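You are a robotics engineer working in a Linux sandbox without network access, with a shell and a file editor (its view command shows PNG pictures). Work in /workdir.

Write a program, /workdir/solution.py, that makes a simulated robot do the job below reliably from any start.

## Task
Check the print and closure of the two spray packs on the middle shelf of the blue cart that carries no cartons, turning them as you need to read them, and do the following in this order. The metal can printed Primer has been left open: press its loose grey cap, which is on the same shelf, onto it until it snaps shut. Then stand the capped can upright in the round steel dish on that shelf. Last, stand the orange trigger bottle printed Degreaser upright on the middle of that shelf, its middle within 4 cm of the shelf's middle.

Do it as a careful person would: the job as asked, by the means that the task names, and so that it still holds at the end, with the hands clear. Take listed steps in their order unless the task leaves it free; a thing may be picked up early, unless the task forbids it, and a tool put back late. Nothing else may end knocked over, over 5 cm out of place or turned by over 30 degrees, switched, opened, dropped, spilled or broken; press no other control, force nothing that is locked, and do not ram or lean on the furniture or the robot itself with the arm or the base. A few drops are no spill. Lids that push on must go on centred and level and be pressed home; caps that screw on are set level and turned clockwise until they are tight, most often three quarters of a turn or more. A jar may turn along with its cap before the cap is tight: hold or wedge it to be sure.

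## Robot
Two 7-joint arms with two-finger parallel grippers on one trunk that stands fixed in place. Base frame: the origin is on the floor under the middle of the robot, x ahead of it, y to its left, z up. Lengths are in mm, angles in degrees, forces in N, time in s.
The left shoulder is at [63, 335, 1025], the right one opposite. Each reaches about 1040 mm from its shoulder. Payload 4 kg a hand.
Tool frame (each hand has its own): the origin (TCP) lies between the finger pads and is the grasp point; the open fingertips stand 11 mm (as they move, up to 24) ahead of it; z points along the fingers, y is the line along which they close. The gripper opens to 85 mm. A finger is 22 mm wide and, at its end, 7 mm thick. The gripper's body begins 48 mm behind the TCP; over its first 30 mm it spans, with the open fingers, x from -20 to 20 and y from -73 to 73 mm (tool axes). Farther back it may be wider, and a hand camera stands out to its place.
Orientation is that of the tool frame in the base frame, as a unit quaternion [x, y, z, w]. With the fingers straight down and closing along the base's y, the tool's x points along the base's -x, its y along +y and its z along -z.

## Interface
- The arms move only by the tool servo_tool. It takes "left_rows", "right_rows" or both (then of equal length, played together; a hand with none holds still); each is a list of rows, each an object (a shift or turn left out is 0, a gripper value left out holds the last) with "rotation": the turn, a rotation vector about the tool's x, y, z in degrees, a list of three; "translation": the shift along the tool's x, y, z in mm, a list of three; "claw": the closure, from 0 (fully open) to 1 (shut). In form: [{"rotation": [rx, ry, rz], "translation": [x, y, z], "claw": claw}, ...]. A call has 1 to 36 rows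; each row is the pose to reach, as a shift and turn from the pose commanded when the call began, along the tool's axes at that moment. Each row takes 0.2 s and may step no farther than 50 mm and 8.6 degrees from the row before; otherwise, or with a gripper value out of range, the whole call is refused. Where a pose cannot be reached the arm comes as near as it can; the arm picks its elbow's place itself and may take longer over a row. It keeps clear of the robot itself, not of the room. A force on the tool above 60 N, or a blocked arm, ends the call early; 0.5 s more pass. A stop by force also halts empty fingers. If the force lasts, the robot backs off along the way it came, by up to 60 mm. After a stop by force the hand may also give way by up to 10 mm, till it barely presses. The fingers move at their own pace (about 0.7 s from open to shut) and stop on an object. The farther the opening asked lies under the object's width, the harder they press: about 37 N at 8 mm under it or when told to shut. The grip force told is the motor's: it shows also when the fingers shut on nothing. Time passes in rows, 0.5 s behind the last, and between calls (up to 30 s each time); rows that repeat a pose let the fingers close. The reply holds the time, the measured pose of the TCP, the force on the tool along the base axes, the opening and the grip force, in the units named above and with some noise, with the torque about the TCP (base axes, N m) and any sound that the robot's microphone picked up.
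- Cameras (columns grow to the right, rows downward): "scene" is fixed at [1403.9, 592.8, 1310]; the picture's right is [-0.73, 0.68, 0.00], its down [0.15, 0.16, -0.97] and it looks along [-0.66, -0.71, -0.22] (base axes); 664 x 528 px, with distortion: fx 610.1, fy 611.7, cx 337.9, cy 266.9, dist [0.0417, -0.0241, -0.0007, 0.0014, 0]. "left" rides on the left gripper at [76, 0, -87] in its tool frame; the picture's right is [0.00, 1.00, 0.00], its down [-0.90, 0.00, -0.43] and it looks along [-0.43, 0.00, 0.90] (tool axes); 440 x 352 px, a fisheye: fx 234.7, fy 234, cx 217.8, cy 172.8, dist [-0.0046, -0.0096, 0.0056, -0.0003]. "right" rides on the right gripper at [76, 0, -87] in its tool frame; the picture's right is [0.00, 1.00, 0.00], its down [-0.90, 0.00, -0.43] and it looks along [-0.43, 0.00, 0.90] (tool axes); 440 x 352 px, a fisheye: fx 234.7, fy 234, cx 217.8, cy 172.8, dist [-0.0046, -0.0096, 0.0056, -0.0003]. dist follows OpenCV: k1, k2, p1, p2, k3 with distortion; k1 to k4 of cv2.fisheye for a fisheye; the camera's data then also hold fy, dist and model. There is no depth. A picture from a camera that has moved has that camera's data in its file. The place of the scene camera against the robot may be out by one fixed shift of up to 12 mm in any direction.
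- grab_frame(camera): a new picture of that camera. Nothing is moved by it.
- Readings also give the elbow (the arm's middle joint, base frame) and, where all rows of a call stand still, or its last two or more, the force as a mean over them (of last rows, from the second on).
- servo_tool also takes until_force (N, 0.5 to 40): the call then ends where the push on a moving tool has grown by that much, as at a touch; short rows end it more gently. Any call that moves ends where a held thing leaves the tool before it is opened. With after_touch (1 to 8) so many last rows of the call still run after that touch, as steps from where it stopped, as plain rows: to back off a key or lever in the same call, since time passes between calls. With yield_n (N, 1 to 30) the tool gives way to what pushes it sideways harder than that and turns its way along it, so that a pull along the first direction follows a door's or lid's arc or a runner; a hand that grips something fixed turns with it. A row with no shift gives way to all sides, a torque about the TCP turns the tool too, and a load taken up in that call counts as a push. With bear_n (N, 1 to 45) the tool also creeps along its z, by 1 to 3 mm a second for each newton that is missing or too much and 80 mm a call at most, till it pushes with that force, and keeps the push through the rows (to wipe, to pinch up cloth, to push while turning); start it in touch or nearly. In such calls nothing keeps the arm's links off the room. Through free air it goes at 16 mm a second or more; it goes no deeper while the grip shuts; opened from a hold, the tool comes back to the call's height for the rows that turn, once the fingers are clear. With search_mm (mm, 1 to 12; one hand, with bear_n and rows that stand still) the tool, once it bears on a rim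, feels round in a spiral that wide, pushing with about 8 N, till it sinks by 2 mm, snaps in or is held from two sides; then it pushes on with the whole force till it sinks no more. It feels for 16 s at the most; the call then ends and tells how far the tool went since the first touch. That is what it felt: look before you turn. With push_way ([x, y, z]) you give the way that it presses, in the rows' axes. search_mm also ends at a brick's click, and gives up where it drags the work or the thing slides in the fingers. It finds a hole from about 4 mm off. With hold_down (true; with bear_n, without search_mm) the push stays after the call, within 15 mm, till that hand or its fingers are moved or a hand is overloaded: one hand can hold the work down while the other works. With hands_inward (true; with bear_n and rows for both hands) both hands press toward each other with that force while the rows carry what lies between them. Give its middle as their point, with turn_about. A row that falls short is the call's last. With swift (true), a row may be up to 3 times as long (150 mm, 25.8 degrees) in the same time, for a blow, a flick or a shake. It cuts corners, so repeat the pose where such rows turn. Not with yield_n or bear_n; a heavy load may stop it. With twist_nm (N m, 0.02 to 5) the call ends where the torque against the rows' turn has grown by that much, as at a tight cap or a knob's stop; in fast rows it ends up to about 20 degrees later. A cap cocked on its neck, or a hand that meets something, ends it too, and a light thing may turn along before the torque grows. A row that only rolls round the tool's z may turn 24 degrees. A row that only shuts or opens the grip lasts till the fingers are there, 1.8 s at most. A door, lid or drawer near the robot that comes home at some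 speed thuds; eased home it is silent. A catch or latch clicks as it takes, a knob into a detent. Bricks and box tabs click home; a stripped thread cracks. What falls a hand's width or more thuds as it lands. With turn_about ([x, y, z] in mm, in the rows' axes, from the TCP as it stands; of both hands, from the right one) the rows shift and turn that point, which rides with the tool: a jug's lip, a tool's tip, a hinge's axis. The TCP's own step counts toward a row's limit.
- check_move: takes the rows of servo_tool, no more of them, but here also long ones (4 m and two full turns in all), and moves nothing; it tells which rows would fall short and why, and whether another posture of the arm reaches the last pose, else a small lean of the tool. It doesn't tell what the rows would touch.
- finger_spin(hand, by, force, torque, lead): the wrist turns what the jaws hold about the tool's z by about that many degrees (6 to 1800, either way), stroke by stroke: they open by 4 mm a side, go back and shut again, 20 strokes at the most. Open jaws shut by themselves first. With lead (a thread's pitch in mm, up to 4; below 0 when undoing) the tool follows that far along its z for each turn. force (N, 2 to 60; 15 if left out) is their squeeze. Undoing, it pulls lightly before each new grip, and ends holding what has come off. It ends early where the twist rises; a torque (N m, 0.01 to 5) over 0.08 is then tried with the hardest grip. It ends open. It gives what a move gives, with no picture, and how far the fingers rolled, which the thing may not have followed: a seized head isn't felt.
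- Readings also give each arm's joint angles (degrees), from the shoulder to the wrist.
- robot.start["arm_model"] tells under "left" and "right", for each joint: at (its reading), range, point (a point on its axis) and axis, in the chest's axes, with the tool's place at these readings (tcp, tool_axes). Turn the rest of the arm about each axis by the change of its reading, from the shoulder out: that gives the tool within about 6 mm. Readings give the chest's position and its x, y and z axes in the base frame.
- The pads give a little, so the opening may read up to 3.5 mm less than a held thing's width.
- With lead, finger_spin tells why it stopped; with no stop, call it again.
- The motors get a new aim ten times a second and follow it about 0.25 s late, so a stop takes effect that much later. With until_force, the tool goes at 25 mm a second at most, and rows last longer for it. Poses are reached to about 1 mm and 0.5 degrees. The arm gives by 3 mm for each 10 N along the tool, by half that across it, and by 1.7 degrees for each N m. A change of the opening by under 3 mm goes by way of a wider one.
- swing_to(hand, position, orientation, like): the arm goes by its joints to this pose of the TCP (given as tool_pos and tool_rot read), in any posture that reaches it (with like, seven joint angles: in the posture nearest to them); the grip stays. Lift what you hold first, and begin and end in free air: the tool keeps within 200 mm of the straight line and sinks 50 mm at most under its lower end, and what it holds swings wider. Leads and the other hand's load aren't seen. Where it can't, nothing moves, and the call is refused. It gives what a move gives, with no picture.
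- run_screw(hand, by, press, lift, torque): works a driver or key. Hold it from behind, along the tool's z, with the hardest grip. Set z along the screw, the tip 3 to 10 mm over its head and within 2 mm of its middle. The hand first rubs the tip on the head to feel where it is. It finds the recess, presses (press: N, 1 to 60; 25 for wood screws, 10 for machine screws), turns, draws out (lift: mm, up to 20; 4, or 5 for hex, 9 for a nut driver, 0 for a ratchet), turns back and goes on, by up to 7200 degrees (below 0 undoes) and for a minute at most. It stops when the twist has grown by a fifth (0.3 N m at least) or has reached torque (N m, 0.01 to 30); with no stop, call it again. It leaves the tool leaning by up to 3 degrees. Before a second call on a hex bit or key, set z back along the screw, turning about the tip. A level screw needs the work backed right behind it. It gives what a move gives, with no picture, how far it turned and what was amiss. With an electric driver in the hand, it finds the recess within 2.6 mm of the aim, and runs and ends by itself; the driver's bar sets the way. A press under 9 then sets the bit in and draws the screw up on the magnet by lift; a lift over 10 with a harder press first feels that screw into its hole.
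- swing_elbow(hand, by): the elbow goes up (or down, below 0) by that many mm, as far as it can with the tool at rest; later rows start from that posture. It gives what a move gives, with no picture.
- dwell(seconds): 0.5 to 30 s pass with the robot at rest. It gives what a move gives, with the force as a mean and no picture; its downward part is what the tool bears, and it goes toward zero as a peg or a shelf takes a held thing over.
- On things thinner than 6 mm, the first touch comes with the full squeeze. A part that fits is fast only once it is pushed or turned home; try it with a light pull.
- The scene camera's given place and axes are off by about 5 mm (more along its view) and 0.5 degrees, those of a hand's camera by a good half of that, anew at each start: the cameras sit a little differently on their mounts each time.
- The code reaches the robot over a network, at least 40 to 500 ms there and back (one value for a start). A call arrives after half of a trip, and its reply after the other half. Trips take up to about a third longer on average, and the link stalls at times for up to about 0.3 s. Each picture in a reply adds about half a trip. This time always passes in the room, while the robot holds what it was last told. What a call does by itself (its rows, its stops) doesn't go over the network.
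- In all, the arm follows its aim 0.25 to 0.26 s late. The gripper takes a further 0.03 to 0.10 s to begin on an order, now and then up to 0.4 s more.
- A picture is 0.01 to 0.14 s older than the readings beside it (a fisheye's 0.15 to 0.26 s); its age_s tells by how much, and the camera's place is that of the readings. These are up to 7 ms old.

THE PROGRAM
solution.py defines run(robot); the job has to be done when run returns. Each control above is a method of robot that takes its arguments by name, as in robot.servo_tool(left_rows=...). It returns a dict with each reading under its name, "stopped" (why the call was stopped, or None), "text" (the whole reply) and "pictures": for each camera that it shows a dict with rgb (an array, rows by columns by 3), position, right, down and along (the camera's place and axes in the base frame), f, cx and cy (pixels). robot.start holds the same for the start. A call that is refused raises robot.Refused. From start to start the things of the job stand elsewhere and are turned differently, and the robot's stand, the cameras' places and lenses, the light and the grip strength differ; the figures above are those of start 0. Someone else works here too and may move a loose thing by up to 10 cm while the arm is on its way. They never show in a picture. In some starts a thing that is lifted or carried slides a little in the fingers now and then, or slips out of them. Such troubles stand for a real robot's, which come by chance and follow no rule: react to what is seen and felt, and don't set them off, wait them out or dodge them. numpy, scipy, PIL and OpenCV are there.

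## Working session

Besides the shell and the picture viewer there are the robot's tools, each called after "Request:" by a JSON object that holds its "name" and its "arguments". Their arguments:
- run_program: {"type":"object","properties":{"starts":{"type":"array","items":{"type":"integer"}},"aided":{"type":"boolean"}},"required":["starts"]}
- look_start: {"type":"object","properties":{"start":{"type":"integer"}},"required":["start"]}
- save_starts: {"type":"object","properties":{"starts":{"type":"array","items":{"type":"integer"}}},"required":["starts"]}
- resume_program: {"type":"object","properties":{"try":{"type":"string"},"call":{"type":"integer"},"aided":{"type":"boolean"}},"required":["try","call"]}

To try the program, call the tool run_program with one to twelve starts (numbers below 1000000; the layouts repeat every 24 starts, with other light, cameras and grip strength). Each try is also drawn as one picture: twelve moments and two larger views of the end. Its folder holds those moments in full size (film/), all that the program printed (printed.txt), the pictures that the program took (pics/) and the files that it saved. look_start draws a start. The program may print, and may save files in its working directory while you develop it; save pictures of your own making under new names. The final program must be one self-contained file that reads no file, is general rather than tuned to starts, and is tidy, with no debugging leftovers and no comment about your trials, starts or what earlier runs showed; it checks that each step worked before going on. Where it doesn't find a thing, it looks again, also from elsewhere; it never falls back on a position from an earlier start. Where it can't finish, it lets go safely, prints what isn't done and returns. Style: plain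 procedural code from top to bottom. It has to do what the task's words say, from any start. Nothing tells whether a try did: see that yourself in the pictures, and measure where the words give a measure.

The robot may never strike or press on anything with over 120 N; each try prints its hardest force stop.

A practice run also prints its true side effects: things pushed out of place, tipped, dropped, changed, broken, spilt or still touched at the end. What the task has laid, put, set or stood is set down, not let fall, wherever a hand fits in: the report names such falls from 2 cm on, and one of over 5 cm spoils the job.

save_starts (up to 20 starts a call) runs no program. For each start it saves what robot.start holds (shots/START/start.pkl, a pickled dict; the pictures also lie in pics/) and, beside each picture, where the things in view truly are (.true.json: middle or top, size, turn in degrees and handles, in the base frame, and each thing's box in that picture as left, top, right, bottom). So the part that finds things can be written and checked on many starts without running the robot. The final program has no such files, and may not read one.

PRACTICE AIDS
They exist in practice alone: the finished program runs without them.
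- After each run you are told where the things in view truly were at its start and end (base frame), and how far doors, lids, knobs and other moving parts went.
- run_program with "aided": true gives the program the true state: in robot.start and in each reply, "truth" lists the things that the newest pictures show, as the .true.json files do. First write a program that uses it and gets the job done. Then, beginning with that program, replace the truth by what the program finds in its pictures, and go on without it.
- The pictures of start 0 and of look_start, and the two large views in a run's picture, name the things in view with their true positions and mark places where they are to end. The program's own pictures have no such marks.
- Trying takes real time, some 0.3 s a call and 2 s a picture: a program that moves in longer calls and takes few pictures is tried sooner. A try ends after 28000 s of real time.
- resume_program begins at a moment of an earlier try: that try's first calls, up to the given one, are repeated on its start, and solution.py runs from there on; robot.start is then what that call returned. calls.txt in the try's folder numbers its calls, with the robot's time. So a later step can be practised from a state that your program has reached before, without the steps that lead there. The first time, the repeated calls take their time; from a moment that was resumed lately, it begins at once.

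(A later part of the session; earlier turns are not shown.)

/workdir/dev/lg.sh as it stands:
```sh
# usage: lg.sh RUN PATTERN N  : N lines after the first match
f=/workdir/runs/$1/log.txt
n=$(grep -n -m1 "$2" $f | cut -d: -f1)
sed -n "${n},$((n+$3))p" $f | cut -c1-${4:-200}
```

```bash
cd /workdir; grep -c leant runs/023*/log.txt; cut -c1-210 runs/023_start42/log.txt | sed -n 1,400p | grep -n "Trouble" | head; n=$(grep -n -m1 "Next: stand the bottle" runs/023_start42/log.txt | cut -d: -f1); sed -n "$((n-22)),$((n+30))p" runs/023_start42/log.txt | cut -c1-200
```

```text
runs/023_start25/log.txt:0
runs/023_start42/log.txt:0
runs/023_start46/log.txt:0
runs/023_start48/log.txt:0
runs/023_start50/log.txt:0
runs/023_start53/log.txt:0
runs/023_start55/log.txt:0
runs/023_start60/log.txt:0
runs/023_start65/log.txt:0
runs/023_start71/log.txt:0
runs/023_start75/log.txt:0
runs/023_start80/log.txt:0
102:>>> Trouble: a move ended early: stopped in row 7 (right hand): the held thing left the tool; the commanded pose is now the measured one
242:>>> Trouble: there is no free way
254:>>> Trouble: there is no free way
266:>>> Trouble: there is no free way
278:>>> Trouble: there is no free way
290:>>> Trouble: there is no free way
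302:>>> Trouble: there is no free way
314:>>> Trouble: there is no free way
326:>>> Trouble: there is no free way
338:>>> Trouble: there is no free way
      inhand 0.55
      hold [ -2.5   0.  -87.8   9.4] err [-0.2 -0.4  0.4  0. ]
92 t209 r put_down/carry [ -97.4 -130.4 1030.4    0.7    5. ] F [ 0.3 -0.6 -3.8] o 64.9 26.4 q [ 45  43  -4 107 -62 -72  27]  
      TRUE cap [ -98.7 -131.1 1090. ] yaw 0.0 tilt 0.0
   pic 31 call 93
      inhand 0.53
      inhand 0.53
      hold [ -2.4   0.  -87.8   9.4] err [-0.9 -0.3 -0.4  0. ]
94 t215 r stand_can_in_dish/put_down [ -95.9 -130.4  986.5    0.7    5.1] F [ 0.1 -0.3 -3. ] o 64.9 25.8 q [ 45  49  -3 107 -60 -74  22] stopped in row 21 (right hand): the force on the tool changed b
      TRUE cap [ -97.7 -131.  1046. ] yaw 0.0 tilt 0.0
   pic 32 call 95
      inhand 0.52
      inhand 0.52
      hold [ -1.9   0.  -87.8   9.4] err [ 0.1 -0.5 -0.3  0. ]
96 t218 r let_go/set_opening [ -96.  -130.4  986.7    0.9    5. ] F [ 0.6  0.2 -0.6] o 84.9 0.0 q [ 45  49  -3 107 -60 -74  22]  
97 t221 r put_down/let_go [-180.7 -130.7  992.1    0.8    5. ] F [-0.4  0.3  0. ] o 84.9 0.1 q [ 53  46  -6 115 -68 -81  19]  
98 t224 r survey/travel [-331.1   -5.1 1045.3    0.8   25.1] F [-0.3  0.6  0.4] o 84.9 0.0 q [  64   38  -20   90 -100  -82   55]  
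   pic 33 call 99
      cart [783.2  55.1   0.   -9.8] 0.58
      fit can [ -97.2 -129.2  899.     0.1] 0.58 err [0.7 0.7 0.  0. ]
      fit bottle [ 10.7 145.7 885.   85.8] 0.56 err [ 1.  -0.9  0.  -4.2]
      fit dish [ -97.1 -130.4  885.     0. ] 0.53 err [1.6 0.7 0.  0. ]
>>> Next: stand the bottle on the middle of the shelf
      stance left bottle 733 [ 10.7 145.7 885.   85.8] yaw -48 0.2s
      stance right bottle 847 [ 10.7 145.7 885.   85.8] yaw 36 0.2s
      stance left bottle 147 [ -0.4  15.  885.   85.8] yaw -18 0.7s
      stance right bottle 238 [ -0.3  -3.  885.   85.8] yaw 0 1.3s
100 t230 r use_hand/travel [-330.7   -3.3 1045.2    0.3   25.1] F [ 0.1 -0.2  0. ] o 84.9 0.1 q [  64   38  -20   89 -100  -82   55]  
101 t234 r use_hand/swing [-429.3 -164.2 1339.6   58.3   -5.1] F [-0.1 -0.3 -0.3] o 84.9 0.1 q [ 76 -31  13 134 -38 -26  44]  
102 t240 r use_hand/swing [-381.9 -827.1 1340.3  -49.8   -5.2] F [ 0.7  0.2 -0.3] o 84.9 0.0 q [-26 -31  16 134 -42 -29  48]  
103 t244 l use_hand/swing [-374.1   11.  1339.9  -19.2   -5.1] F [ 0.8  0.1 -0.3] o 85.4 0.1 q [ 56 -31  13 134 -38 -26  43]  
104 t248 l use_hand/swing [-330.3   -4.8 1044.2   16.3   25. ] F [ 0.1  0.1 -0.5] o 85.4 0.0 q [ 22  22 -53 131 -87 -78  39]  
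>>> Trouble: there is no free way
105 t250 l survey/travel [-330.4   -4.5 1046.6   16.4   25. ] F [-0.6 -0.1  1. ] o 85.4 0.1 q [ 22  22 -53 130 -87 -78  40]  
   pic 34 call 106
      cart [781.9  62.6   0.   -9.1] 0.56
      fit can [-102.1 -125.5  899.     0.1] 0.51 err [-4.2  4.4  0.   0. ]
      fit bottle [  9.  149.5 885.   88.5] 0.52 err [-0.7  2.9  0.  -1.5]
      fit dish [-100.6 -127.3  885.     0. ] 0.47 err [-1.9  3.9  0.   0. ]
>>> Next: stand the bottle on the middle of the shelf
      stance left bottle 706 [  9.  149.5 885.   88.5] yaw -48 0.1s
      stance right bottle 869 [  9.  149.5 885.   88.5] yaw 36 0.1s
      stance left bottle 140 [ -2.9   4.2 885.   88.5] yaw -24 0.5s
      stance right bottle 235 [ -2.9   4.2 885.   88.5] yaw 0 1.2s
>>> Trouble: there is no free way
107 t256 l survey/travel [-333.5   -0.8 1046.5   17.    25. ] F [ 0.1 -0.9 -0.2] o 85.4 0.0 q [ 22  21 -53 131 -88 -78  39]  
   pic 35 call 108
      cart [781.3  62.    0.   -9.6] 0.58
      fit can [-101.1 -126.3  899.     0.1] 0.54 err [-3.2  3.7  0.   0. ]
      fit bottle [  8.9 149.1 885.   87.6] 0.54 err [-0.8  2.5  0.  -2.4]
      fit dish [-100.4 -126.9  885.     0. ] 0.52 err [-1.7  4.2  0.   0. ]
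>>> Next: stand the bottle on the middle of the shelf
      stance left bottle 712 [  8.9 149.1 885.   87.6] yaw -48 0.1s
```

View /workdir/runs/023_start42/film.png

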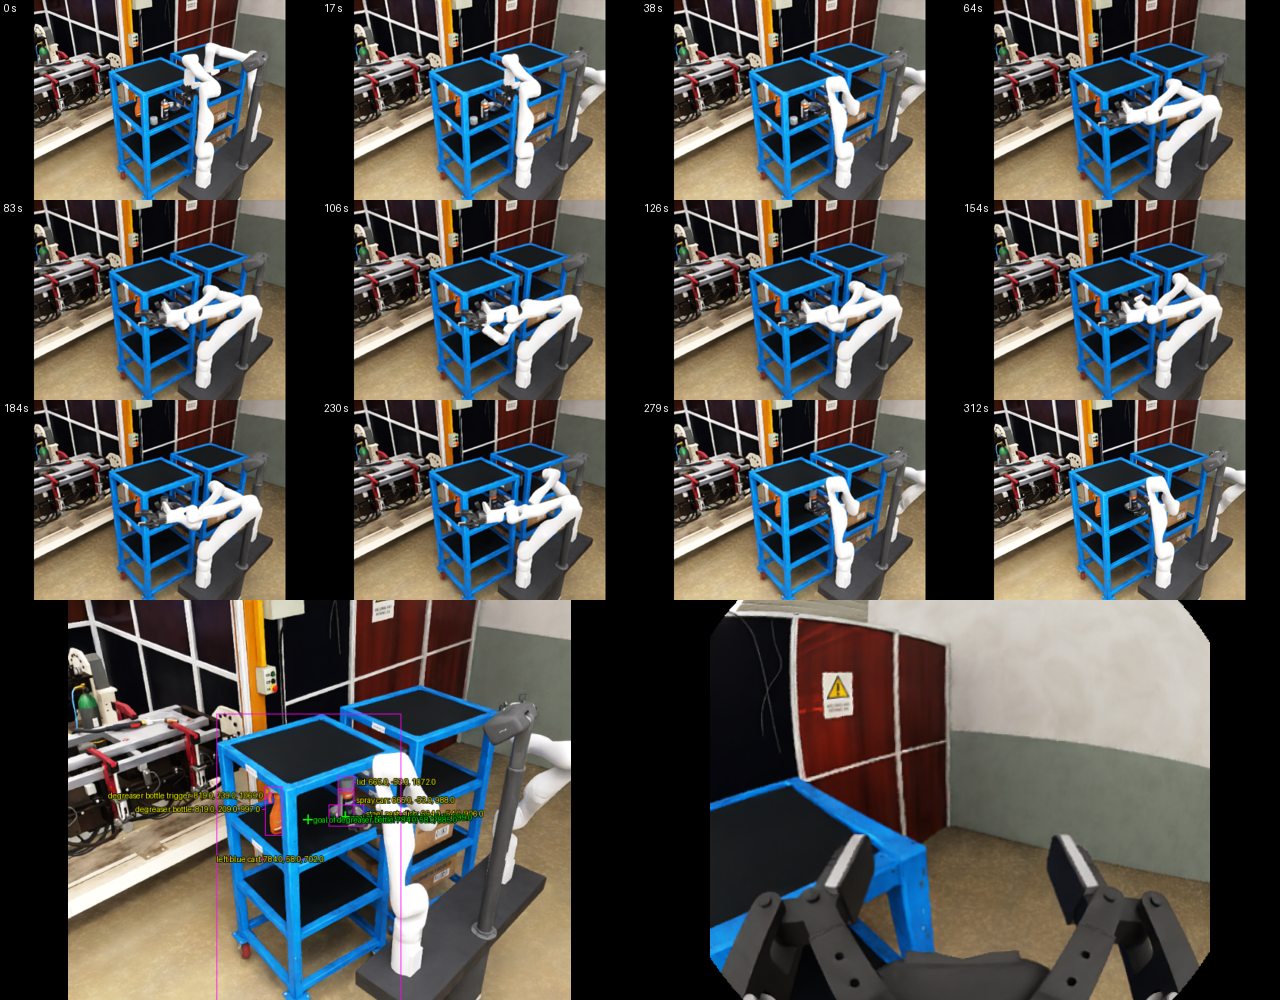

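```bash
cd /workdir; for s in 25 46 48 55 60 65 50 53 71 75 80; do echo "== $s"; n=$(grep -n -m1 "Next: stand the bottle" runs/023_start$s/log.txt | cut -d: -f1); sed -n "$n,\$p" runs/023_start$s/log.txt | grep -E "stance|Trouble|take/set_opening" | cut -c1-130; done
```

```text
== 25
      stance left bottle 935 [  7.  141.7 885.   84.3] yaw 18 0.2s
      stance right bottle 1003 [  7.  141.7 885.   84.3] yaw 36 0.2s
      stance left bottle 147 [ -1.8  13.5 885.   84.3] yaw -18 0.8s
      stance right bottle 302 [ -1.8  -4.5 885.   84.3] yaw 0 1.3s
80 t155 l take/set_opening [ 10.3 144.2 947.8  18.3   7.9] F [0.4 1.7 1.2] o 80.1 19.9 q [ 16  67 -19  67 -43 -53  44]  
      stance left bottle 147 [ -1.8  13.5 885.   91.5] yaw -18 0.7s
== 46
      stance left bottle 1184 [  8.5 143.9 885.   87.3] yaw 0 0.1s
      stance right bottle 1069 [  8.5 143.9 885.   87.3] yaw 36 0.1s
      stance left bottle 422 [ -1.4  15.6 885.   87.3] yaw -18 1.2s
      stance right bottle 289 [ -1.4  -2.4 885.   87.3] yaw 0 1.2s
83 t158 r take/set_opening [  9.8 146.4 946.9  36.3   8.1] F [ 1.1 -1.7  0.3] o 77.4 33.9 q [  8  76 -31  48  12 -20  20]  
      stance right bottle 289 [ -1.4  -2.4 885.   92.2] yaw 0 1.2s
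== 48
      stance left bottle 937 [  4.7 145.6 885.   84.9] yaw 18 0.2s
      stance right bottle 961 [  4.7 145.6 885.   84.9] yaw 36 0.2s
      stance left bottle 144 [ -1.8  18.4 885.   84.9] yaw -18 0.7s
      stance right bottle 258 [ -1.6   0.4 885.   84.9] yaw 0 1.3s
82 t155 l take/set_opening [  9.8 144.5 947.8  18.7   7.9] F [-0.1  0.4 -0.4] o 80.2 29.2 q [ 18  68 -18  65 -46 -53  46]  
      stance left bottle 144 [ -1.8  18.4 885.   92.1] yaw -18 0.7s
== 55
      stance left bottle 757 [ 13.4 147.6 885.   87.9] yaw -48 0.1s
      stance right bottle 816 [ 13.4 147.6 885.   87.9] yaw 36 0.1s
      stance left bottle 126 [ -0.5   1.9 885.   87.9] yaw -24 0.2s
      stance right bottle 219 [ -0.7  19.9 885.   87.9] yaw -6 1.2s
90 t178 r take/set_opening [ 10.3 146.3 948.2  37.    7.8] F [0.1 0.1 0. ] o 77.2 24.7 q [ 20  65 -19  73  -6 -39  22]  
      stance right bottle 219 [ -0.7  19.9 885.   94.3] yaw -6 1.0s
== 60
      stance left bottle 1303 [  3.1 143.7 885.   86.4] yaw 0 0.2s
      stance right bottle 945 [  3.1 143.7 885.   86.4] yaw 36 0.2s
      stance left bottle 546 [-14.8  13.7 885.   86.4] yaw -24 1.4s
      stance right bottle 242 [ -2.    1.  885.   86.4] yaw 0 1.4s
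84 t195 r take/set_opening [ 12.  147.9 947.6  35.8   7.8] F [-0.8 -1.4  0.3] o 77.6 33.6 q [  1  75 -35  53  21 -22  16]  
      stance right bottle 242 [ -2.   1. 885.  94.] yaw 0 1.0s
== 65
      stance left bottle 973 [ 12.9 148.4 885.   88.2] yaw 0 0.2s
      stance right bottle inf [ 12.9 148.4 885.   88.2] yaw -48 0.2s
      stance left bottle 144 [ -1.7  19.8 885.   88.2] yaw -18 0.7s
      stance right bottle 1065 [-14.4  14.4 885.   88.2] yaw 12 1.3s
84 t160 l take/set_opening [ 10.5 146.1 946.9   0.1   8.2] F [-1.9 -1.3  1.1] o 79.9 31.4 q [-17  74 -45  67   4 -31  40]  
      stance left bottle 144 [ -1.7  19.8 885.   86.1] yaw -18 0.7s
== 50
      stance left bottle 1190 [ 12.2 150.  885.   89.1] yaw 0 0.1s
      stance right bottle 1128 [ 12.2 150.  885.   89.1] yaw 36 0.2s
      stance left bottle 401 [-13.5  12.8 885.   89.1] yaw -24 1.3s
      stance right bottle 304 [ -0.6   0.2 885.   89.1] yaw 0 1.3s
91 t193 r take/set_opening [  9.6 146.6 946.6  36.4   8. ] F [-0.2 -0.8  0.3] o 77.6 40.7 q [  9  77 -32  47  11 -20  21]  
>>> Trouble: a move ended early: out of reach
      stance left bottle 1174 [  9.4 150.4 885.   89.4] yaw 0 0.1s
      stance right bottle 1117 [  9.4 150.4 885.   89.4] yaw 36 0.1s
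      stance left bottle 389 [-13.8  13.9 885.   89.4] yaw -24 1.2s
      stance right bottle 302 [ -0.9   1.4 885.   89.4] yaw 0 1.2s
109 t231 r take/set_opening [  7.6 146.7 947.6  36.9   8.3] F [-0.5  0.8  0.4] o 77.3 40.8 q [  9  76 -32  47  12 -19  20]  
      stance right bottle 302 [ -0.9   1.4 885.   94.8] yaw 0 1.1s
== 53
      stance left bottle 1265 [ 15.8 147.5 885.   86.1] yaw 0 0.2s
      stance right bottle inf [ 15.8 147.5 885.   86.1] yaw -48 0.2s
      stance left bottle 440 [  0.8  16.4 885.   86.1] yaw -18 1.3s
      stance right bottle 629 [  1.   -1.6 885.   86.1] yaw 0 1.4s
79 t152 l take/set_opening [ 10.7 146.3 947.2   0.3   8.1] F [-0.9 -1.2 -0.2] o 79.8 36.2 q [  7  74 -25  49 -16 -27  37]  
      stance left bottle 440 [  0.8  16.4 885.   76.6] yaw -18 1.3s
>>> Trouble: a move ended early: stopped in row 4 (left hand): the arm was blocked; the commanded pose is now the measured one
      stance left bottle 1244 [ 10.8 115.2 885.   79. ] yaw -6 0.2s
      stance right bottle 1366 [ 10.8 115.2 885.   79. ] yaw 30 0.2s
      stance left bottle 443 [  1.4  16.6 885.   79. ] yaw -18 1.3s
      stance right bottle 631 [  1.6  -1.4 885.   79. ] yaw 0 1.3s
101 t192 l take/set_opening [  5.  113.5 947.   -5.5   8.2] F [-0.5  1.2  0.7] o 80.1 36.7 q [  6  74 -26  50  -5 -25  30]  {'stop
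      stance left bottle 443 [  1.4  16.6 885.   73. ] yaw -18 1.1s
== 71
      stance left bottle 1012 [ 11.2 145.9 885.   85.2] yaw 0 0.1s
      stance right bottle 1166 [ 11.2 145.9 885.   85.2] yaw 36 0.1s
      stance left bottle 203 [-13.2  12.1 885.   85.2] yaw -18 1.2s
      stance right bottle 416 [ -0.5  17.4 885.   85.2] yaw 12 1.3s
129 t226 l take/set_opening [ 10.7 145.2 947.    0.6   7.6] F [-0.4  1.2 -0.1] o 80.3 30.3 q [  7  69 -22  64 -14 -37  31]  
      stance left bottle 203 [-13.2  12.1 885.   71.9] yaw -18 1.1s
== 75
      stance left bottle 1440 [  8.2 147.9 885.   85.5] yaw 0 0.2s
      stance right bottle 932 [  8.2 147.9 885.   85.5] yaw 36 0.2s
      stance left bottle 702 [-14.2  12.4 885.   85.5] yaw -24 1.2s
      stance right bottle 235 [ -1.2  -0.1 885.   85.5] yaw -6 1.1s
83 t152 r take/set_opening [ 13.2 148.6 946.2  36.7   8.2] F [-0.2 -0.7 -0.1] o 77.1 26.7 q [ -6  77 -44  55  28 -19  18]  
      stance right bottle 235 [ -1.2  -0.1 885.   96.5] yaw -6 1.3s
== 80
      stance left bottle 842 [ 10.8 145.7 885.   88.5] yaw -48 0.1s
      stance right bottle 821 [ 10.8 145.7 885.   88.5] yaw 36 0.1s
      stance left bottle 144 [ -1.   18.2 885.   88.5] yaw -18 0.5s
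      stance right bottle 157 [ -1.   18.2 885.   88.5] yaw -12 0.7s
84 t155 r take/set_opening [ 10.1 146.6 946.8  37.    7.9] F [0.3 0.3 0.5] o 77.0 20.1 q [ 12  65 -22  75   3 -39  18]  
      stance right bottle 157 [ -1.   18.2 885.   92.1] yaw -12 0.9s
```

```bash
cd /workdir; sh dev/lg.sh 023_start53 "Next: stand the bottle" 75 190 | grep -v inhand
```

```text
>>> Next: stand the bottle on the middle of the shelf
      stance left bottle 1265 [ 15.8 147.5 885.   86.1] yaw 0 0.2s
      stance right bottle inf [ 15.8 147.5 885.   86.1] yaw -48 0.2s
      stance left bottle 440 [  0.8  16.4 885.   86.1] yaw -18 1.3s
      stance right bottle 629 [  1.   -1.6 885.   86.1] yaw 0 1.4s
73 t143 l line_up/travel [-69.1 146.7 957.6   0.4   8. ] F [-0.7 -0.1  0.1] o 84.9 0.0 q [  3  65 -27  74 -12 -42  33]  
   pic 28 call 74
      fit bottle [ 13.8 146.8 885.   78.9] 0.51 err [  3.9   1.2   0.  -11.1]
75 t146 l pick_up/take [-28.5 146.7 953.    0.4   8. ] F [0.5 0.  0. ] o 84.9 0.1 q [  4  70 -27  62 -13 -35  35]  
   pic 29 call 76
      fit bottle [ 11.8 146.2 885.   82.5] 0.46 err [ 1.9  0.5  0.  -7.5]
77 t150 l pick_up/take [ 10.9 146.4 947.    0.4   8. ] F [-0.8 -0.2  0.8] o 84.9 0.1 q [  7  75 -25  49 -16 -27  37]  
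   pic 30 call 78
      fit bottle [  7.6 146.  885.   82.8] 0.38 err [-2.2  0.4  0.  -7.2]
79 t152 l take/set_opening [ 10.7 146.3 947.2   0.3   8.1] F [-0.9 -1.2 -0.2] o 79.8 36.2 q [  7  74 -25  49 -16 -27  37]  
      hold [ -3.   -0.  -62.2  92.5] 
80 t153 l pick_up/lift [ 10.7 147.1 947.5   0.4   8.8] F [ 0.8  0.  -4.9] o 79.8 36.3 q [  7  74 -24  49 -17 -26  38]  
   pic 31 call 81
      hold [  0.6   0.  -61.9  86.2] err [  0.5   0.3   0.6 -14.4]
   pic 32 call 82
      stance left bottle 440 [  0.8  16.4 885.   76.6] yaw -18 1.3s
83 t158 l put_down/carry [  8.7 117.5 947.6  -3.9   8.8] F [-0.1  0.   1. ] o 79.8 36.4 q [  7  74 -26  49 -11 -24  35] stopped in row 6 (left hand): the force on the tool changed by as much
   pic 33 call 84
      hold [ -1.6   0.  -62.5  92.5] err [-1.9 -0.5  0.1 -7.4]
85 t161 l carry/lift [  6.4 117.2 947.8  -3.9   9.9] F [ 0.6  0.  -2.5] o 79.8 36.2 q [  7  74 -26  50 -13 -24  36]  
   pic 34 call 86
      hold [ -1.1   0.  -62.5  91.6] err [-1.7 -0.5  0.3 -8.3]
87 t163 l put_down/carry [  7.3 113.9 947.5  -3.8   8.9] F [-0.3  0.4 -2.8] o 79.8 36.3 q [  7  74 -26  49 -12 -25  35]  
   pic 35 call 88
      hold [ -0.8   0.  -62.5  84.4] err [ -0.2   0.3  -0.  -15.4]
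89 t166 l carry/lift [  6.2 113.  947.6  -3.7   9.7] F [ 0.1  0.5 -3.2] o 79.8 36.4 q [  8  73 -25  50 -13 -24  35] stopped in row 4 (left hand): the arm was blocked; the commanded pose is n
>>> Trouble: a move ended early: stopped in row 4 (left hand): the arm was blocked; the commanded pose is now the measured one
90 t167 l <module>/recover [  5.8 113.2 947.3  -3.8   8.6] F [0.3 0.3 0. ] o 79.8 35.7 q [  8  74 -26  50 -11 -25  34] stopped in row 4 (left hand): the force on the tool changed by as much 
91 t168 l let_go/set_opening [  5.8 113.2 947.4  -3.8   8.6] F [ 0.7 -0.4  0.5] o 85.2 0.1 q [  8  74 -26  50 -11 -25  34]  {'stops so far': 1}
92 t172 l recover/let_go [-77.6 119.  960.5  -3.8   8.6] F [-0.4  0.2 -1.1] o 85.2 0.0 q [  3  64 -28  76  -8 -40  30]  {'stops so far': 1}
93 t175 l survey/travel [-329.6   -4.9 1044.4    0.7   24.9] F [ 0.3 -0.4  0.1] o 85.2 0.1 q [ 23  30 -27 108 -64 -44  52]  {'stops so far': 1}
   pic 36 call 94
      cart [971.3 -43.7   0.   -9.5] 0.58
      fit can [ -97.2 -130.2  899.   -17.8] 0.48 err [0.5 0.8 0.  0. ]
      fit bottle [ 10.8 115.2 885.   79. ] 0.51 err [ 6.   1.9  0.  -7. ]
      fit dish [ -95.4 -131.1  885.     0. ] 0.47 err [3.3 0.  0.  0. ]
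>>> Next: stand the bottle on the middle of the shelf
      stance left bottle 1244 [ 10.8 115.2 885.   79. ] yaw -6 0.2s
      stance right bottle 1366 [ 10.8 115.2 885.   79. ] yaw 30 0.2s
      stance left bottle 443 [  1.4  16.6 885.   79. ] yaw -18 1.3s
      stance right bottle 631 [  1.6  -1.4 885.   79. ] yaw 0 1.3s
95 t183 l line_up/travel [-74.  123.4 958.3  -5.6   8.2] F [-0.7  0.5 -0.1] o 85.2 0.1 q [  1  65 -29  75  -4 -39  29]  {'stops so far': 1}
   pic 37 call 96
      fit bottle [  7.6 112.8 885.   76.3] 0.52 err [ 2.8 -0.5  0.  -9.7]
97 t187 l pick_up/take [-34.7 116.8 953.   -5.5   8. ] F [ 1.3  0.1 -0.6] o 85.2 0.1 q [  4  69 -28  64  -4 -33  30]  {'stops so far': 1}
   pic 38 call 98
      fit bottle [  5.8 113.4 885.   79.3] 0.48 err [ 1.   0.1  0.  -6.7]
99 t190 l pick_up/take [  5.2 113.3 946.9  -5.4   8.2] F [-0.2 -0.8  0.5] o 85.2 0.1 q [  6  74 -26  50  -5 -25  30]  {'stops so far': 1}
   pic 39 call 100
      fit bottle [  5.3 113.1 885.   73. ] 0.37 err [  0.5  -0.1   0.  -13. ]
101 t192 l take/set_opening [  5.  113.5 947.   -5.5   8.2] F [-0.5  1.2  0.7] o 80.1 36.7 q [  6  74 -26  50  -5 -25  30]  {'stops so far': 1}
      hold [  0.3  -0.  -62.   88.5] 
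102 t193 l pick_up/lift [  4.8 112.6 947.3  -5.5   9.1] F [ 0.  -0.1 -5.6] o 80.1 36.9 q [  7  74 -26  50  -7 -24  31]  {'stops so far': 1}
   pic 40 call 103
      hold [  1.9   0.  -61.7  88.5] err [  1.7  -0.8   0.6 -14. ]
   pic 41 call 104
      stance left bottle 443 [  1.4  16.6 885.   73. ] yaw -18 1.1s
105 t197 l put_down/carry [  3.7 106.3 947.   -6.2   8.7] F [ 0.1 -0.7  0.5] o 80.1 37.1 q [  7  74 -26  50  -5 -24  30] stopped in row 3 (left hand): the force on the tool changed by as muc
   pic 42 call 106
```

```bash
cd /workdir; sh dev/lg.sh 023_start71 "Next: stand the can" 135 170 | grep -v -E "inhand|pic |stance|fit |cart"
```

```text
>>> Next: stand the can in the dish
50 t98 l line_up/travel [-224.1   -2.4  980.5    0.5    4.7] F [-0.1 -0.8 -0.4] o 85.4 0.2 q [ 21  55 -29 107 -30 -77  31]  
52 t101 l pick_up/take [-186.    -3.8  975.4    0.5    4.7] F [-1.3  0.1  0.4] o 85.4 0.1 q [ 20  57 -27 100 -28 -72  33]  
53 t102 l take/settle [-185.1   -2.9  977.6    0.5    5.2] F [ 0.2  0.1 -0.1] o 85.4 0.1 q [ 20  56 -28 100 -29 -71  33]  
55 t105 l pick_up/take [-143.5   -2.4  973.9    0.5    5.2] F [ 0.5 -0.6  0.2] o 85.4 0.0 q [ 19  59 -27  92 -27 -66  35]  
56 t106 l take/settle [-143.6   -4.   974.1    0.5    5.2] F [ 0.1 -0.2  0.4] o 85.4 0.0 q [ 20  59 -27  92 -28 -66  35]  
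57 t107 l take/settle [-143.5   -3.8  972.8    0.6    4.8] F [ 0.3 -0.1 -0.1] o 85.4 0.1 q [ 20  59 -27  92 -27 -66  35]  
59 t108 l take/set_opening [-143.4   -3.3  972.7    0.     4.8] F [1.1 0.7 0.2] o 64.8 31.0 q [ 19  59 -27  92 -26 -66  35]  
      hold [ -2.2  -0.  -87.7  10. ] 
60 t111 l pick_up/lift [-144.1   -5.  1032.7    0.     4.6] F [-0.7 -1.   2.9] o 64.8 30.7 q [ 19  53 -28  92 -30 -61  39]  
      hold [  -1.5   -0.  -146.6   10. ] err [-1.3  0.1  1.1  0. ]
>>> Trouble: the can has slid too far through the fingers
62 t113 l <module>/recover [-143.6   -4.9 1032.9   -0.2    4.8] F [-1.2 -1.1  1. ] o 64.8 31.0 q [ 19  53 -28  92 -31 -61  39] stopped in row 2 (left hand): the force on 
63 t115 l let_go/set_opening [-143.6   -5.  1032.9   -0.1    4.8] F [ 0.1  0.3 -0.7] o 85.4 0.0 q [ 19  53 -28  92 -31 -61  39]  
64 t118 l recover/let_go [-228.6   -3.5 1039.3   -0.1    4.8] F [-0.3  0.5  0. ] o 85.4 0.0 q [ 20  46 -30 108 -33 -71  34]  
65 t120 l survey/travel [-331.1   -2.9 1046.1    0.6   24.9] F [ 0.1  0.5 -1.2] o 85.4 0.0 q [ 19  28 -37 114 -65 -52  52]  
>>> Next: stand the can in the dish
67 t123 l line_up/travel [-225.2   -5.   980.1    0.5    4.7] F [0.  0.2 0. ] o 85.4 0.1 q [ 23  54 -27 107 -30 -76  30]  
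69 t126 l pick_up/take [-185.    -4.6  976.8    0.7    4.8] F [-1.   1.   0.8] o 85.4 0.0 q [ 21  56 -26 100 -29 -71  32]  
70 t127 l take/settle [-184.    -6.7  976.9    0.6    5.2] F [ 0.8 -0.1  1.4] o 85.4 0.0 q [ 21  56 -26  99 -29 -71  32]  
72 t130 l pick_up/take [-140.7   -6.3  972.5    0.6    5.2] F [-0.6 -0.2 -0.2] o 85.4 0.1 q [ 21  59 -25  91 -28 -64  34]  
73 t131 l take/settle [-143.6   -6.2  973.     0.4    4.9] F [-0.1  0.2  0.7] o 85.4 0.0 q [ 20  59 -26  92 -28 -66  34]  
75 t133 l take/set_opening [-143.7   -5.8  972.9    0.4    4.7] F [ 1.   1.1 -0.2] o 64.6 31.0 q [ 20  59 -26  92 -28 -66  34]  
      hold [ -1.9  -0.  -87.9   9.4] 
76 t135 l pick_up/lift [-143.8   -7.3 1030.     0.5    4.9] F [-0.4  0.3 -5. ] o 65.1 30.9 q [ 20  53 -26  92 -32 -61  38]  
      TRUE cap [-141.8   -7.7 1061. ] yaw 0.0 tilt 0.0
      hold [   2.3   -0.  -115.4    9.4] err [ 0.4 -0.5  0.6  0. ]
>>> Trouble: the can has slid too far through the fingers
78 t139 l <module>/recover [-144.7   -7.2 1001.     0.3    4.9] F [-0.3  0.  -2.6] o 65.1 30.8 q [ 20  56 -26  92 -30 -64  36] stopped in row 13 (left hand): the force on
      TRUE cap [-142.    -6.8 1032. ] yaw 0.0 tilt 0.0
79 t140 l let_go/set_opening [-144.7   -7.3 1001.1    0.3    4.9] F [ 0.2 -0.7  0.3] o 85.1 0.1 q [ 20  56 -26  92 -30 -64  36]  
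80 t144 l recover/let_go [-229.5   -8.2 1008.5    0.5    4.8] F [-0.4  0.   0. ] o 85.1 0.1 q [ 23  50 -27 107 -33 -74  31]  
81 t145 l survey/travel [-331.1   -2.2 1044.9    0.1   24.9] F [ 0.2  0.4 -0.1] o 85.1 0.0 q [ 20  28 -35 114 -64 -51  50]  
>>> Next: stand the can in the dish
83 t149 l line_up/travel [-222.8   -7.9  981.3    0.7    4.9] F [-0.9 -0.2  0.1] o 85.1 0.0 q [ 24  54 -26 106 -31 -76  29]  
85 t152 l pick_up/take [-182.4   -9.   976.4    0.8    5. ] F [-0.3  0.3 -0.2] o 85.1 0.0 q [ 23  56 -24  99 -30 -70  31]  
87 t155 l pick_up/take [-140.3   -8.8  973.1    0.7    5. ] F [-0.5 -0.7  0.2] o 85.1 0.1 q [ 22  59 -24  91 -29 -64  33]  
89 t157 l take/set_opening [-140.3   -8.6  973.1    0.8    5. ] F [-0.7  0.6 -0.5] o 65.2 31.1 q [ 22  59 -24  91 -29 -64  33]  
      hold [ -2.5  -0.  -88.1   8.9] 
90 t159 l pick_up/lift [-140.    -8.6 1030.6    0.7    5. ] F [-1.1 -0.2 -3.6] o 65.2 30.7 q [ 21  53 -25  90 -33 -60  38]  
      TRUE cap [-141.8   -7.7 1059. ] yaw 0.0 tilt 1.0
      hold [  -1.1   -0.  -117.2    8.9] err [0.5 0.1 1.4 0. ]
>>> Trouble: the can has slid too far through the fingers
92 t163 l <module>/recover [-140.4   -8.9 1002.9    0.7    5. ] F [ 0.6 -0.1 -2.7] o 65.2 30.6 q [ 22  55 -24  91 -31 -62  35] stopped in row 12 (left hand): the force on
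      TRUE cap [-141.6   -8.7 1032. ] yaw 0.0 tilt 1.0
93 t164 l let_go/set_opening [-141.1   -8.  1003.     0.8    5. ] F [ 0.1 -0.7  0.2] o 85.2 0.2 q [ 22  55 -24  91 -31 -62  35]  
94 t167 l recover/let_go [-224.6   -9.8 1010.5    0.7    5. ] F [0.4 0.  0.5] o 85.2 0.1 q [ 24  50 -26 106 -34 -72  31]  
95 t169 l survey/travel [-329.1   -4.1 1046.4    0.7   25.1] F [-0.2 -0.6 -1.1] o 85.2 0.1 q [ 22  28 -33 114 -66 -50  51]  
>>> Next: stand the can in the dish
97 t173 l line_up/travel [-220.6  -12.   980.4    0.6    5.3] F [0.1 0.4 0.4] o 85.2 0.1 q [ 25  54 -25 105 -32 -74  29]  
99 t176 l pick_up/take [-181.2  -13.1  976.5    0.6    5.3] F [-0.6  0.4 -0.1] o 85.2 0.0 q [ 24  56 -23  98 -31 -69  31]  
100 t177 l take/settle [-181.1  -11.6  976.7    0.6    5. ] F [0.4 1.  0.3] o 85.2 0.0 q [ 24  56 -23  98 -30 -70  30]  
102 t180 l pick_up/take [-138.8  -10.9  974.1    0.6    5. ] F [0.1 0.  0.5] o 85.2 0.0 q [ 22  59 -23  90 -29 -64  33]  
104 t182 l take/set_opening [-139.   -10.7  974.4    0.6    4.9] F [0.1 0.6 0.4] o 64.8 30.6 q [ 22  59 -23  90 -29 -64  33]  
      hold [ -2.9  -0.  -89.4   9. ] 
105 t185 l pick_up/lift [-138.6  -10.2 1032.4    0.6    5. ] F [ 0.3 -0.8 -4.1] o 64.8 31.0 q [ 22  52 -23  90 -33 -59  37]  
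      TRUE cap [-141.3  -10.7 1090. ] yaw 0.0 tilt 0.0
      hold [ -3.5  -0.  -89.1   9. ] err [-0.9  0.4  0.3  0. ]
```

```bash
cd /workdir; n=$(grep -n -m1 "Trouble" runs/023_start50/log.txt | cut -d: -f1); sed -n "$((n-40)),$((n+12))p" runs/023_start50/log.txt | cut -c1-170; echo; echo ======; n=$(grep -n -m1 "Trouble" runs/023_start42/log.txt | cut -d: -f1); sed -n "$((n-22)),$((n+16))p" runs/023_start42/log.txt | cut -c1-170
```

```text
      fit dish [ -96.8 -128.6  885.     0. ] 0.58 err [2.1 1.5 0.  0. ]
      ^search 0.2s
      fit cap [-157.8  119.   885.     0. ] 0.64 err [-0.2  2.6  0.   0. ]
      ^search 0.2s
>>> Next: press the cap onto the can
      stance left cap inf [-157.8  119.   885.     0. ] yaw -48 0.2s
      stance right cap inf [-157.8  119.   885.     0. ] yaw -48 0.2s
      stance left cap 191 [-157.8  119.   885.     0. ] yaw 0 0.2s
      stance right cap 191 [-157.8  119.   885.     0. ] yaw 0 0.2s
      stance left cap 261 [-186.3  118.4  885.     0. ] yaw 0 0.4s
      stance right cap 261 [-186.3  118.4  885.     0. ] yaw 0 0.4s
10 t37 r line_up/travel [-234.6  117.   959.1    0.3   23.9] F [ 0.6  0.3 -0.1] o 85.4 0.1 q [ 32  55 -29  78 -74 -67  60]  
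   pic 4 call 11
      fit can [-145.3   -3.4  885.     0. ] 0.65 err [ 4.8 -2.3  0.   0. ]
      fit cap [-157.6  117.1  885.     0. ] 0.72 err [-0.   0.7  0.   0. ]
12 t41 r pick_up/take [-196.2  116.7  941.8    0.3   23.9] F [-0.3  0.2 -0.5] o 85.4 0.0 q [ 31  59 -27  73 -73 -63  62]  
   pic 5 call 13
      fit cap [-158.2  116.8  885.     0. ] 0.61 err [-0.6  0.4  0.   0. ]
14 t45 r pick_up/take [-158.3  115.9  924.3    0.3   23.9] F [ 0.9  0.3 -0.2] o 85.4 0.0 q [ 29  63 -26  67 -72 -60  64]  
15 t46 r take/settle [-159.5  117.8  925.9    0.8   23.8] F [-0.2  0.3 -0.6] o 85.4 0.0 q [ 29  62 -26  67 -72 -59  64]  
16 t47 r take/settle [-158.6  116.8  924.4    0.8   24.5] F [ 0.4 -0.5  0.5] o 85.4 0.0 q [ 29  62 -26  67 -72 -59  64]  
   pic 6 call 17
      fit cap [-158.   116.4  885.     0. ] 0.67 err [-0.4  0.   0.   0. ]
18 t50 r take/set_opening [-158.9  116.6  924.2    0.8   24.4] F [-0.4  0.3 -0.2] o 64.7 38.0 q [ 29  62 -26  67 -72 -59  64]  
      hold [  0.9  -0.  -39.2   9.2] 
19 t51 r pick_up/lift [-159.6  116.2  940.4    0.8   24.4] F [ 0.2  0.7 -0.6] o 64.7 37.9 q [ 28  61 -28  67 -73 -60  66]  
   pic 7 call 20
      inhand 0.46
      inhand 0.46
      hold [  0.9  -0.  -38.6   9.2] err [-0.1 -0.1 -0.2  0. ]
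      stance right cap 261 [-186.3  118.4  885.     0. ] yaw 0 0.4s
21 t54 r put_down/carry [-187.4  116.8  943.2    0.8   24.4] F [0.6 0.4 0. ] o 64.7 37.4 q [ 30  59 -28  72 -73 -62  63]  
   pic 8 call 22
      inhand 0.21
      inhand 0.21
      hold [  0.9  -0.  -35.3   9.2] err [ 5.6  0.4 22.9  0. ]
23 t56 r cap_the_can/put_down [-187.2  116.6  943.     0.8   24.5] F [-0.7  0.1  1.6] o 64.7 36.7 q [ 30  59 -28  72 -73 -62  63] stopped in row 4 (right hand): the force
   pic 9 call 24
      inhand 0.20
      inhand 0.20
>>> Trouble: the cap does not sit right in the fingers
25 t58 r <module>/recover [-186.9  116.1  943.1    0.8   24.5] F [ 0.   1.1 -0.6] o 64.7 36.5 q [ 30  59 -28  72 -73 -62  63] stopped in row 3 (right hand): the force on 
26 t60 r let_go/set_opening [-186.8  116.2  943.1    0.8   24.4] F [-0.6 -0.5  0.4] o 85.2 0.1 q [ 30  59 -28  72 -73 -62  63]  
27 t64 r recover/let_go [-264.4  116.9  977.5    0.7   24.2] F [ 0.1 -0.1 -0.2] o 85.2 0.0 q [ 34  52 -29  81 -77 -68  60]  
28 t66 r survey/travel [-331.5   -1.5 1044.9    0.5   24.6] F [ 0.2 -0.1 -0.1] o 85.2 0.1 q [ 26  32 -33 106 -80 -67  53]  
   pic 10 call 29
      cart [ 933.8 -113.1    0.    -9. ] 0.62
      fit can [-148.6    0.6  885.     0. ] 0.59 err [1.5 1.7 0.  0. ]
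      fit bottle [ 11.5 149.3 885.   89.1] 0.60 err [ 1.8  2.7  0.  -0.9]
      fit dish [ -96.7 -128.9  885.     0. ] 0.53 err [2.2 1.2 0.  0. ]
      fit cap [-190.7  118.   885.    -0. ] 0.65 err [0.4 1.4 0.  0. ]
>>> Next: press the cap onto the can
      stance left cap 394 [-190.7  118.   885.    -0. ] yaw 0 0.1s

======
      fit can [-150.6    0.8  885.     0. ] 0.63 err [-0.6  1.9  0.   0. ]
      fit bottle [  8.9 146.8 885.  109.8] 0.53 err [-0.8  0.1  0.  19.8]
      fit cap [-184.   124.7  885.    -6.3] 0.69 err [5.2 1.7 0.  0. ]
36 t98 r pick_up/take [-227.7  123.7  922.1    0.7    3.3] F [ 0.3  0.3 -0.4] o 85.3 0.0 q [ 65  74 -12  59 -76 -86  50]  
37 t100 r take/settle [-228.6  124.4  924.2    0.8    3. ] F [ 0.5 -0.6 -0.3] o 85.3 0.0 q [ 65  74 -12  58 -75 -86  49]  
38 t101 r take/settle [-227.9  125.5  923.4    0.3    3. ] F [ 0.5  1.1 -1.2] o 85.3 0.1 q [ 65  74 -12  57 -76 -87  50]  
39 t102 r take/settle [-227.9  123.9  922.5    0.3    2.6] F [ 0.6 -0.3  0.1] o 85.3 0.0 q [ 65  74 -12  58 -76 -87  50]  
   pic 12 call 40
      fit cap [-187.   124.8  885.    -6.3] 0.69 err [2.2 1.7 0.  0. ]
41 t106 r pick_up/take [-187.7  123.3  920.4    0.3    2.6] F [-0.2  0.  -0.3] o 85.3 0.1 q [ 62  75 -11  55 -74 -83  51]  
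42 t107 r take/settle [-189.7  125.   921.7    0.7    3.2] F [ 0.  -0.6 -0.3] o 85.3 0.2 q [ 62  75 -11  56 -74 -83  51]  
   pic 13 call 43
      fit cap [-189.4  124.   885.    -6.3] 0.68 err [-0.2  1.   0.   0. ]
44 t109 r take/set_opening [-189.5  124.8  921.7    0.7    3.2] F [-0.1 -0.2 -0.1] o 65.5 26.3 q [ 62  75 -11  56 -74 -83  51]  
      hold [  0.1  -0.  -36.7   2.9] 
45 t111 r pick_up/lift [-188.9  125.8  942.4    0.7    3.2] F [-0.9 -0.3  0.5] o 65.5 25.4 q [ 62  73 -12  56 -74 -83  52]  
   pic 14 call 46
      inhand 0.45
      inhand 0.45
      hold [  0.1  -0.  -35.8   2.9] err [-0.  -0.3  0.6  0. ]
      stance right cap 1 [-149.7    0.5 1032.     0. ] yaw 6 0.1s
47 t114 r <module>/cap_the_can [-190.1  126.2 1023.9    0.7   -3.3] F [-1.  -0.4  1.3] o 54.3 0.0 q [ 63  68  -9  57 -72 -85  54] stopped in row 7 (right hand): the held 
>>> Trouble: a move ended early: stopped in row 7 (right hand): the held thing left the tool; the commanded pose is now the measured one
48 t116 r let_go/set_opening [-190.1  126.1 1022.1    0.8   -3.2] F [ 1.   0.3 -0.1] o 85.2 0.1 q [ 63  68  -9  57 -72 -85  55]  
49 t119 r recover/let_go [-274.8  125.1 1018.1    0.8   -3.1] F [-0.4  0.   0.9] o 85.2 0.0 q [ 70  67 -11  62 -76 -92  52]  
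50 t122 r survey/travel [-333.7    1.2 1044.7    0.7   25.2] F [1.1 0.2 0.5] o 85.2 0.2 q [ 60  40 -27  89 -97 -86  54]  
   pic 15 call 51
      cart [783.2  56.9   0.   -9.5] 0.63
      fit can [-148.7    0.9  885.     0. ] 0.59 err [1.4 2.  0.  0. ]
      fit bottle [ 10.4 146.6 885.   83.7] 0.52 err [ 0.7  0.   0.  -6.3]
      fit dish [ -97.2 -130.1  885.     0. ] 0.58 err [1.7 0.1 0.  0. ]
      fit cap [-186.3  129.6  885.    -6.3] 0.71 err [1.4 3.3 0.  0. ]
>>> Next: press the cap onto the can
      stance left cap inf [-186.3  129.6  885.    -6.3] yaw -48 0.1s
      stance right cap 603 [-186.3  129.6  885.    -6.3] yaw 0 0.1s
      stance left can 156 [-148.7    0.9  885.     0. ] yaw 12 0.1s
      stance right can 139 [-148.7    0.9  885.     0. ] yaw 0 0.1s
52 t126 r line_up/travel [-230.     0.7  978.9    0.5    5. ] F [ 0.   0.3 -0.6] o 85.2 0.0 q [ 60  56 -14  91 -76 -88  35]  
   pic 16 call 53
```

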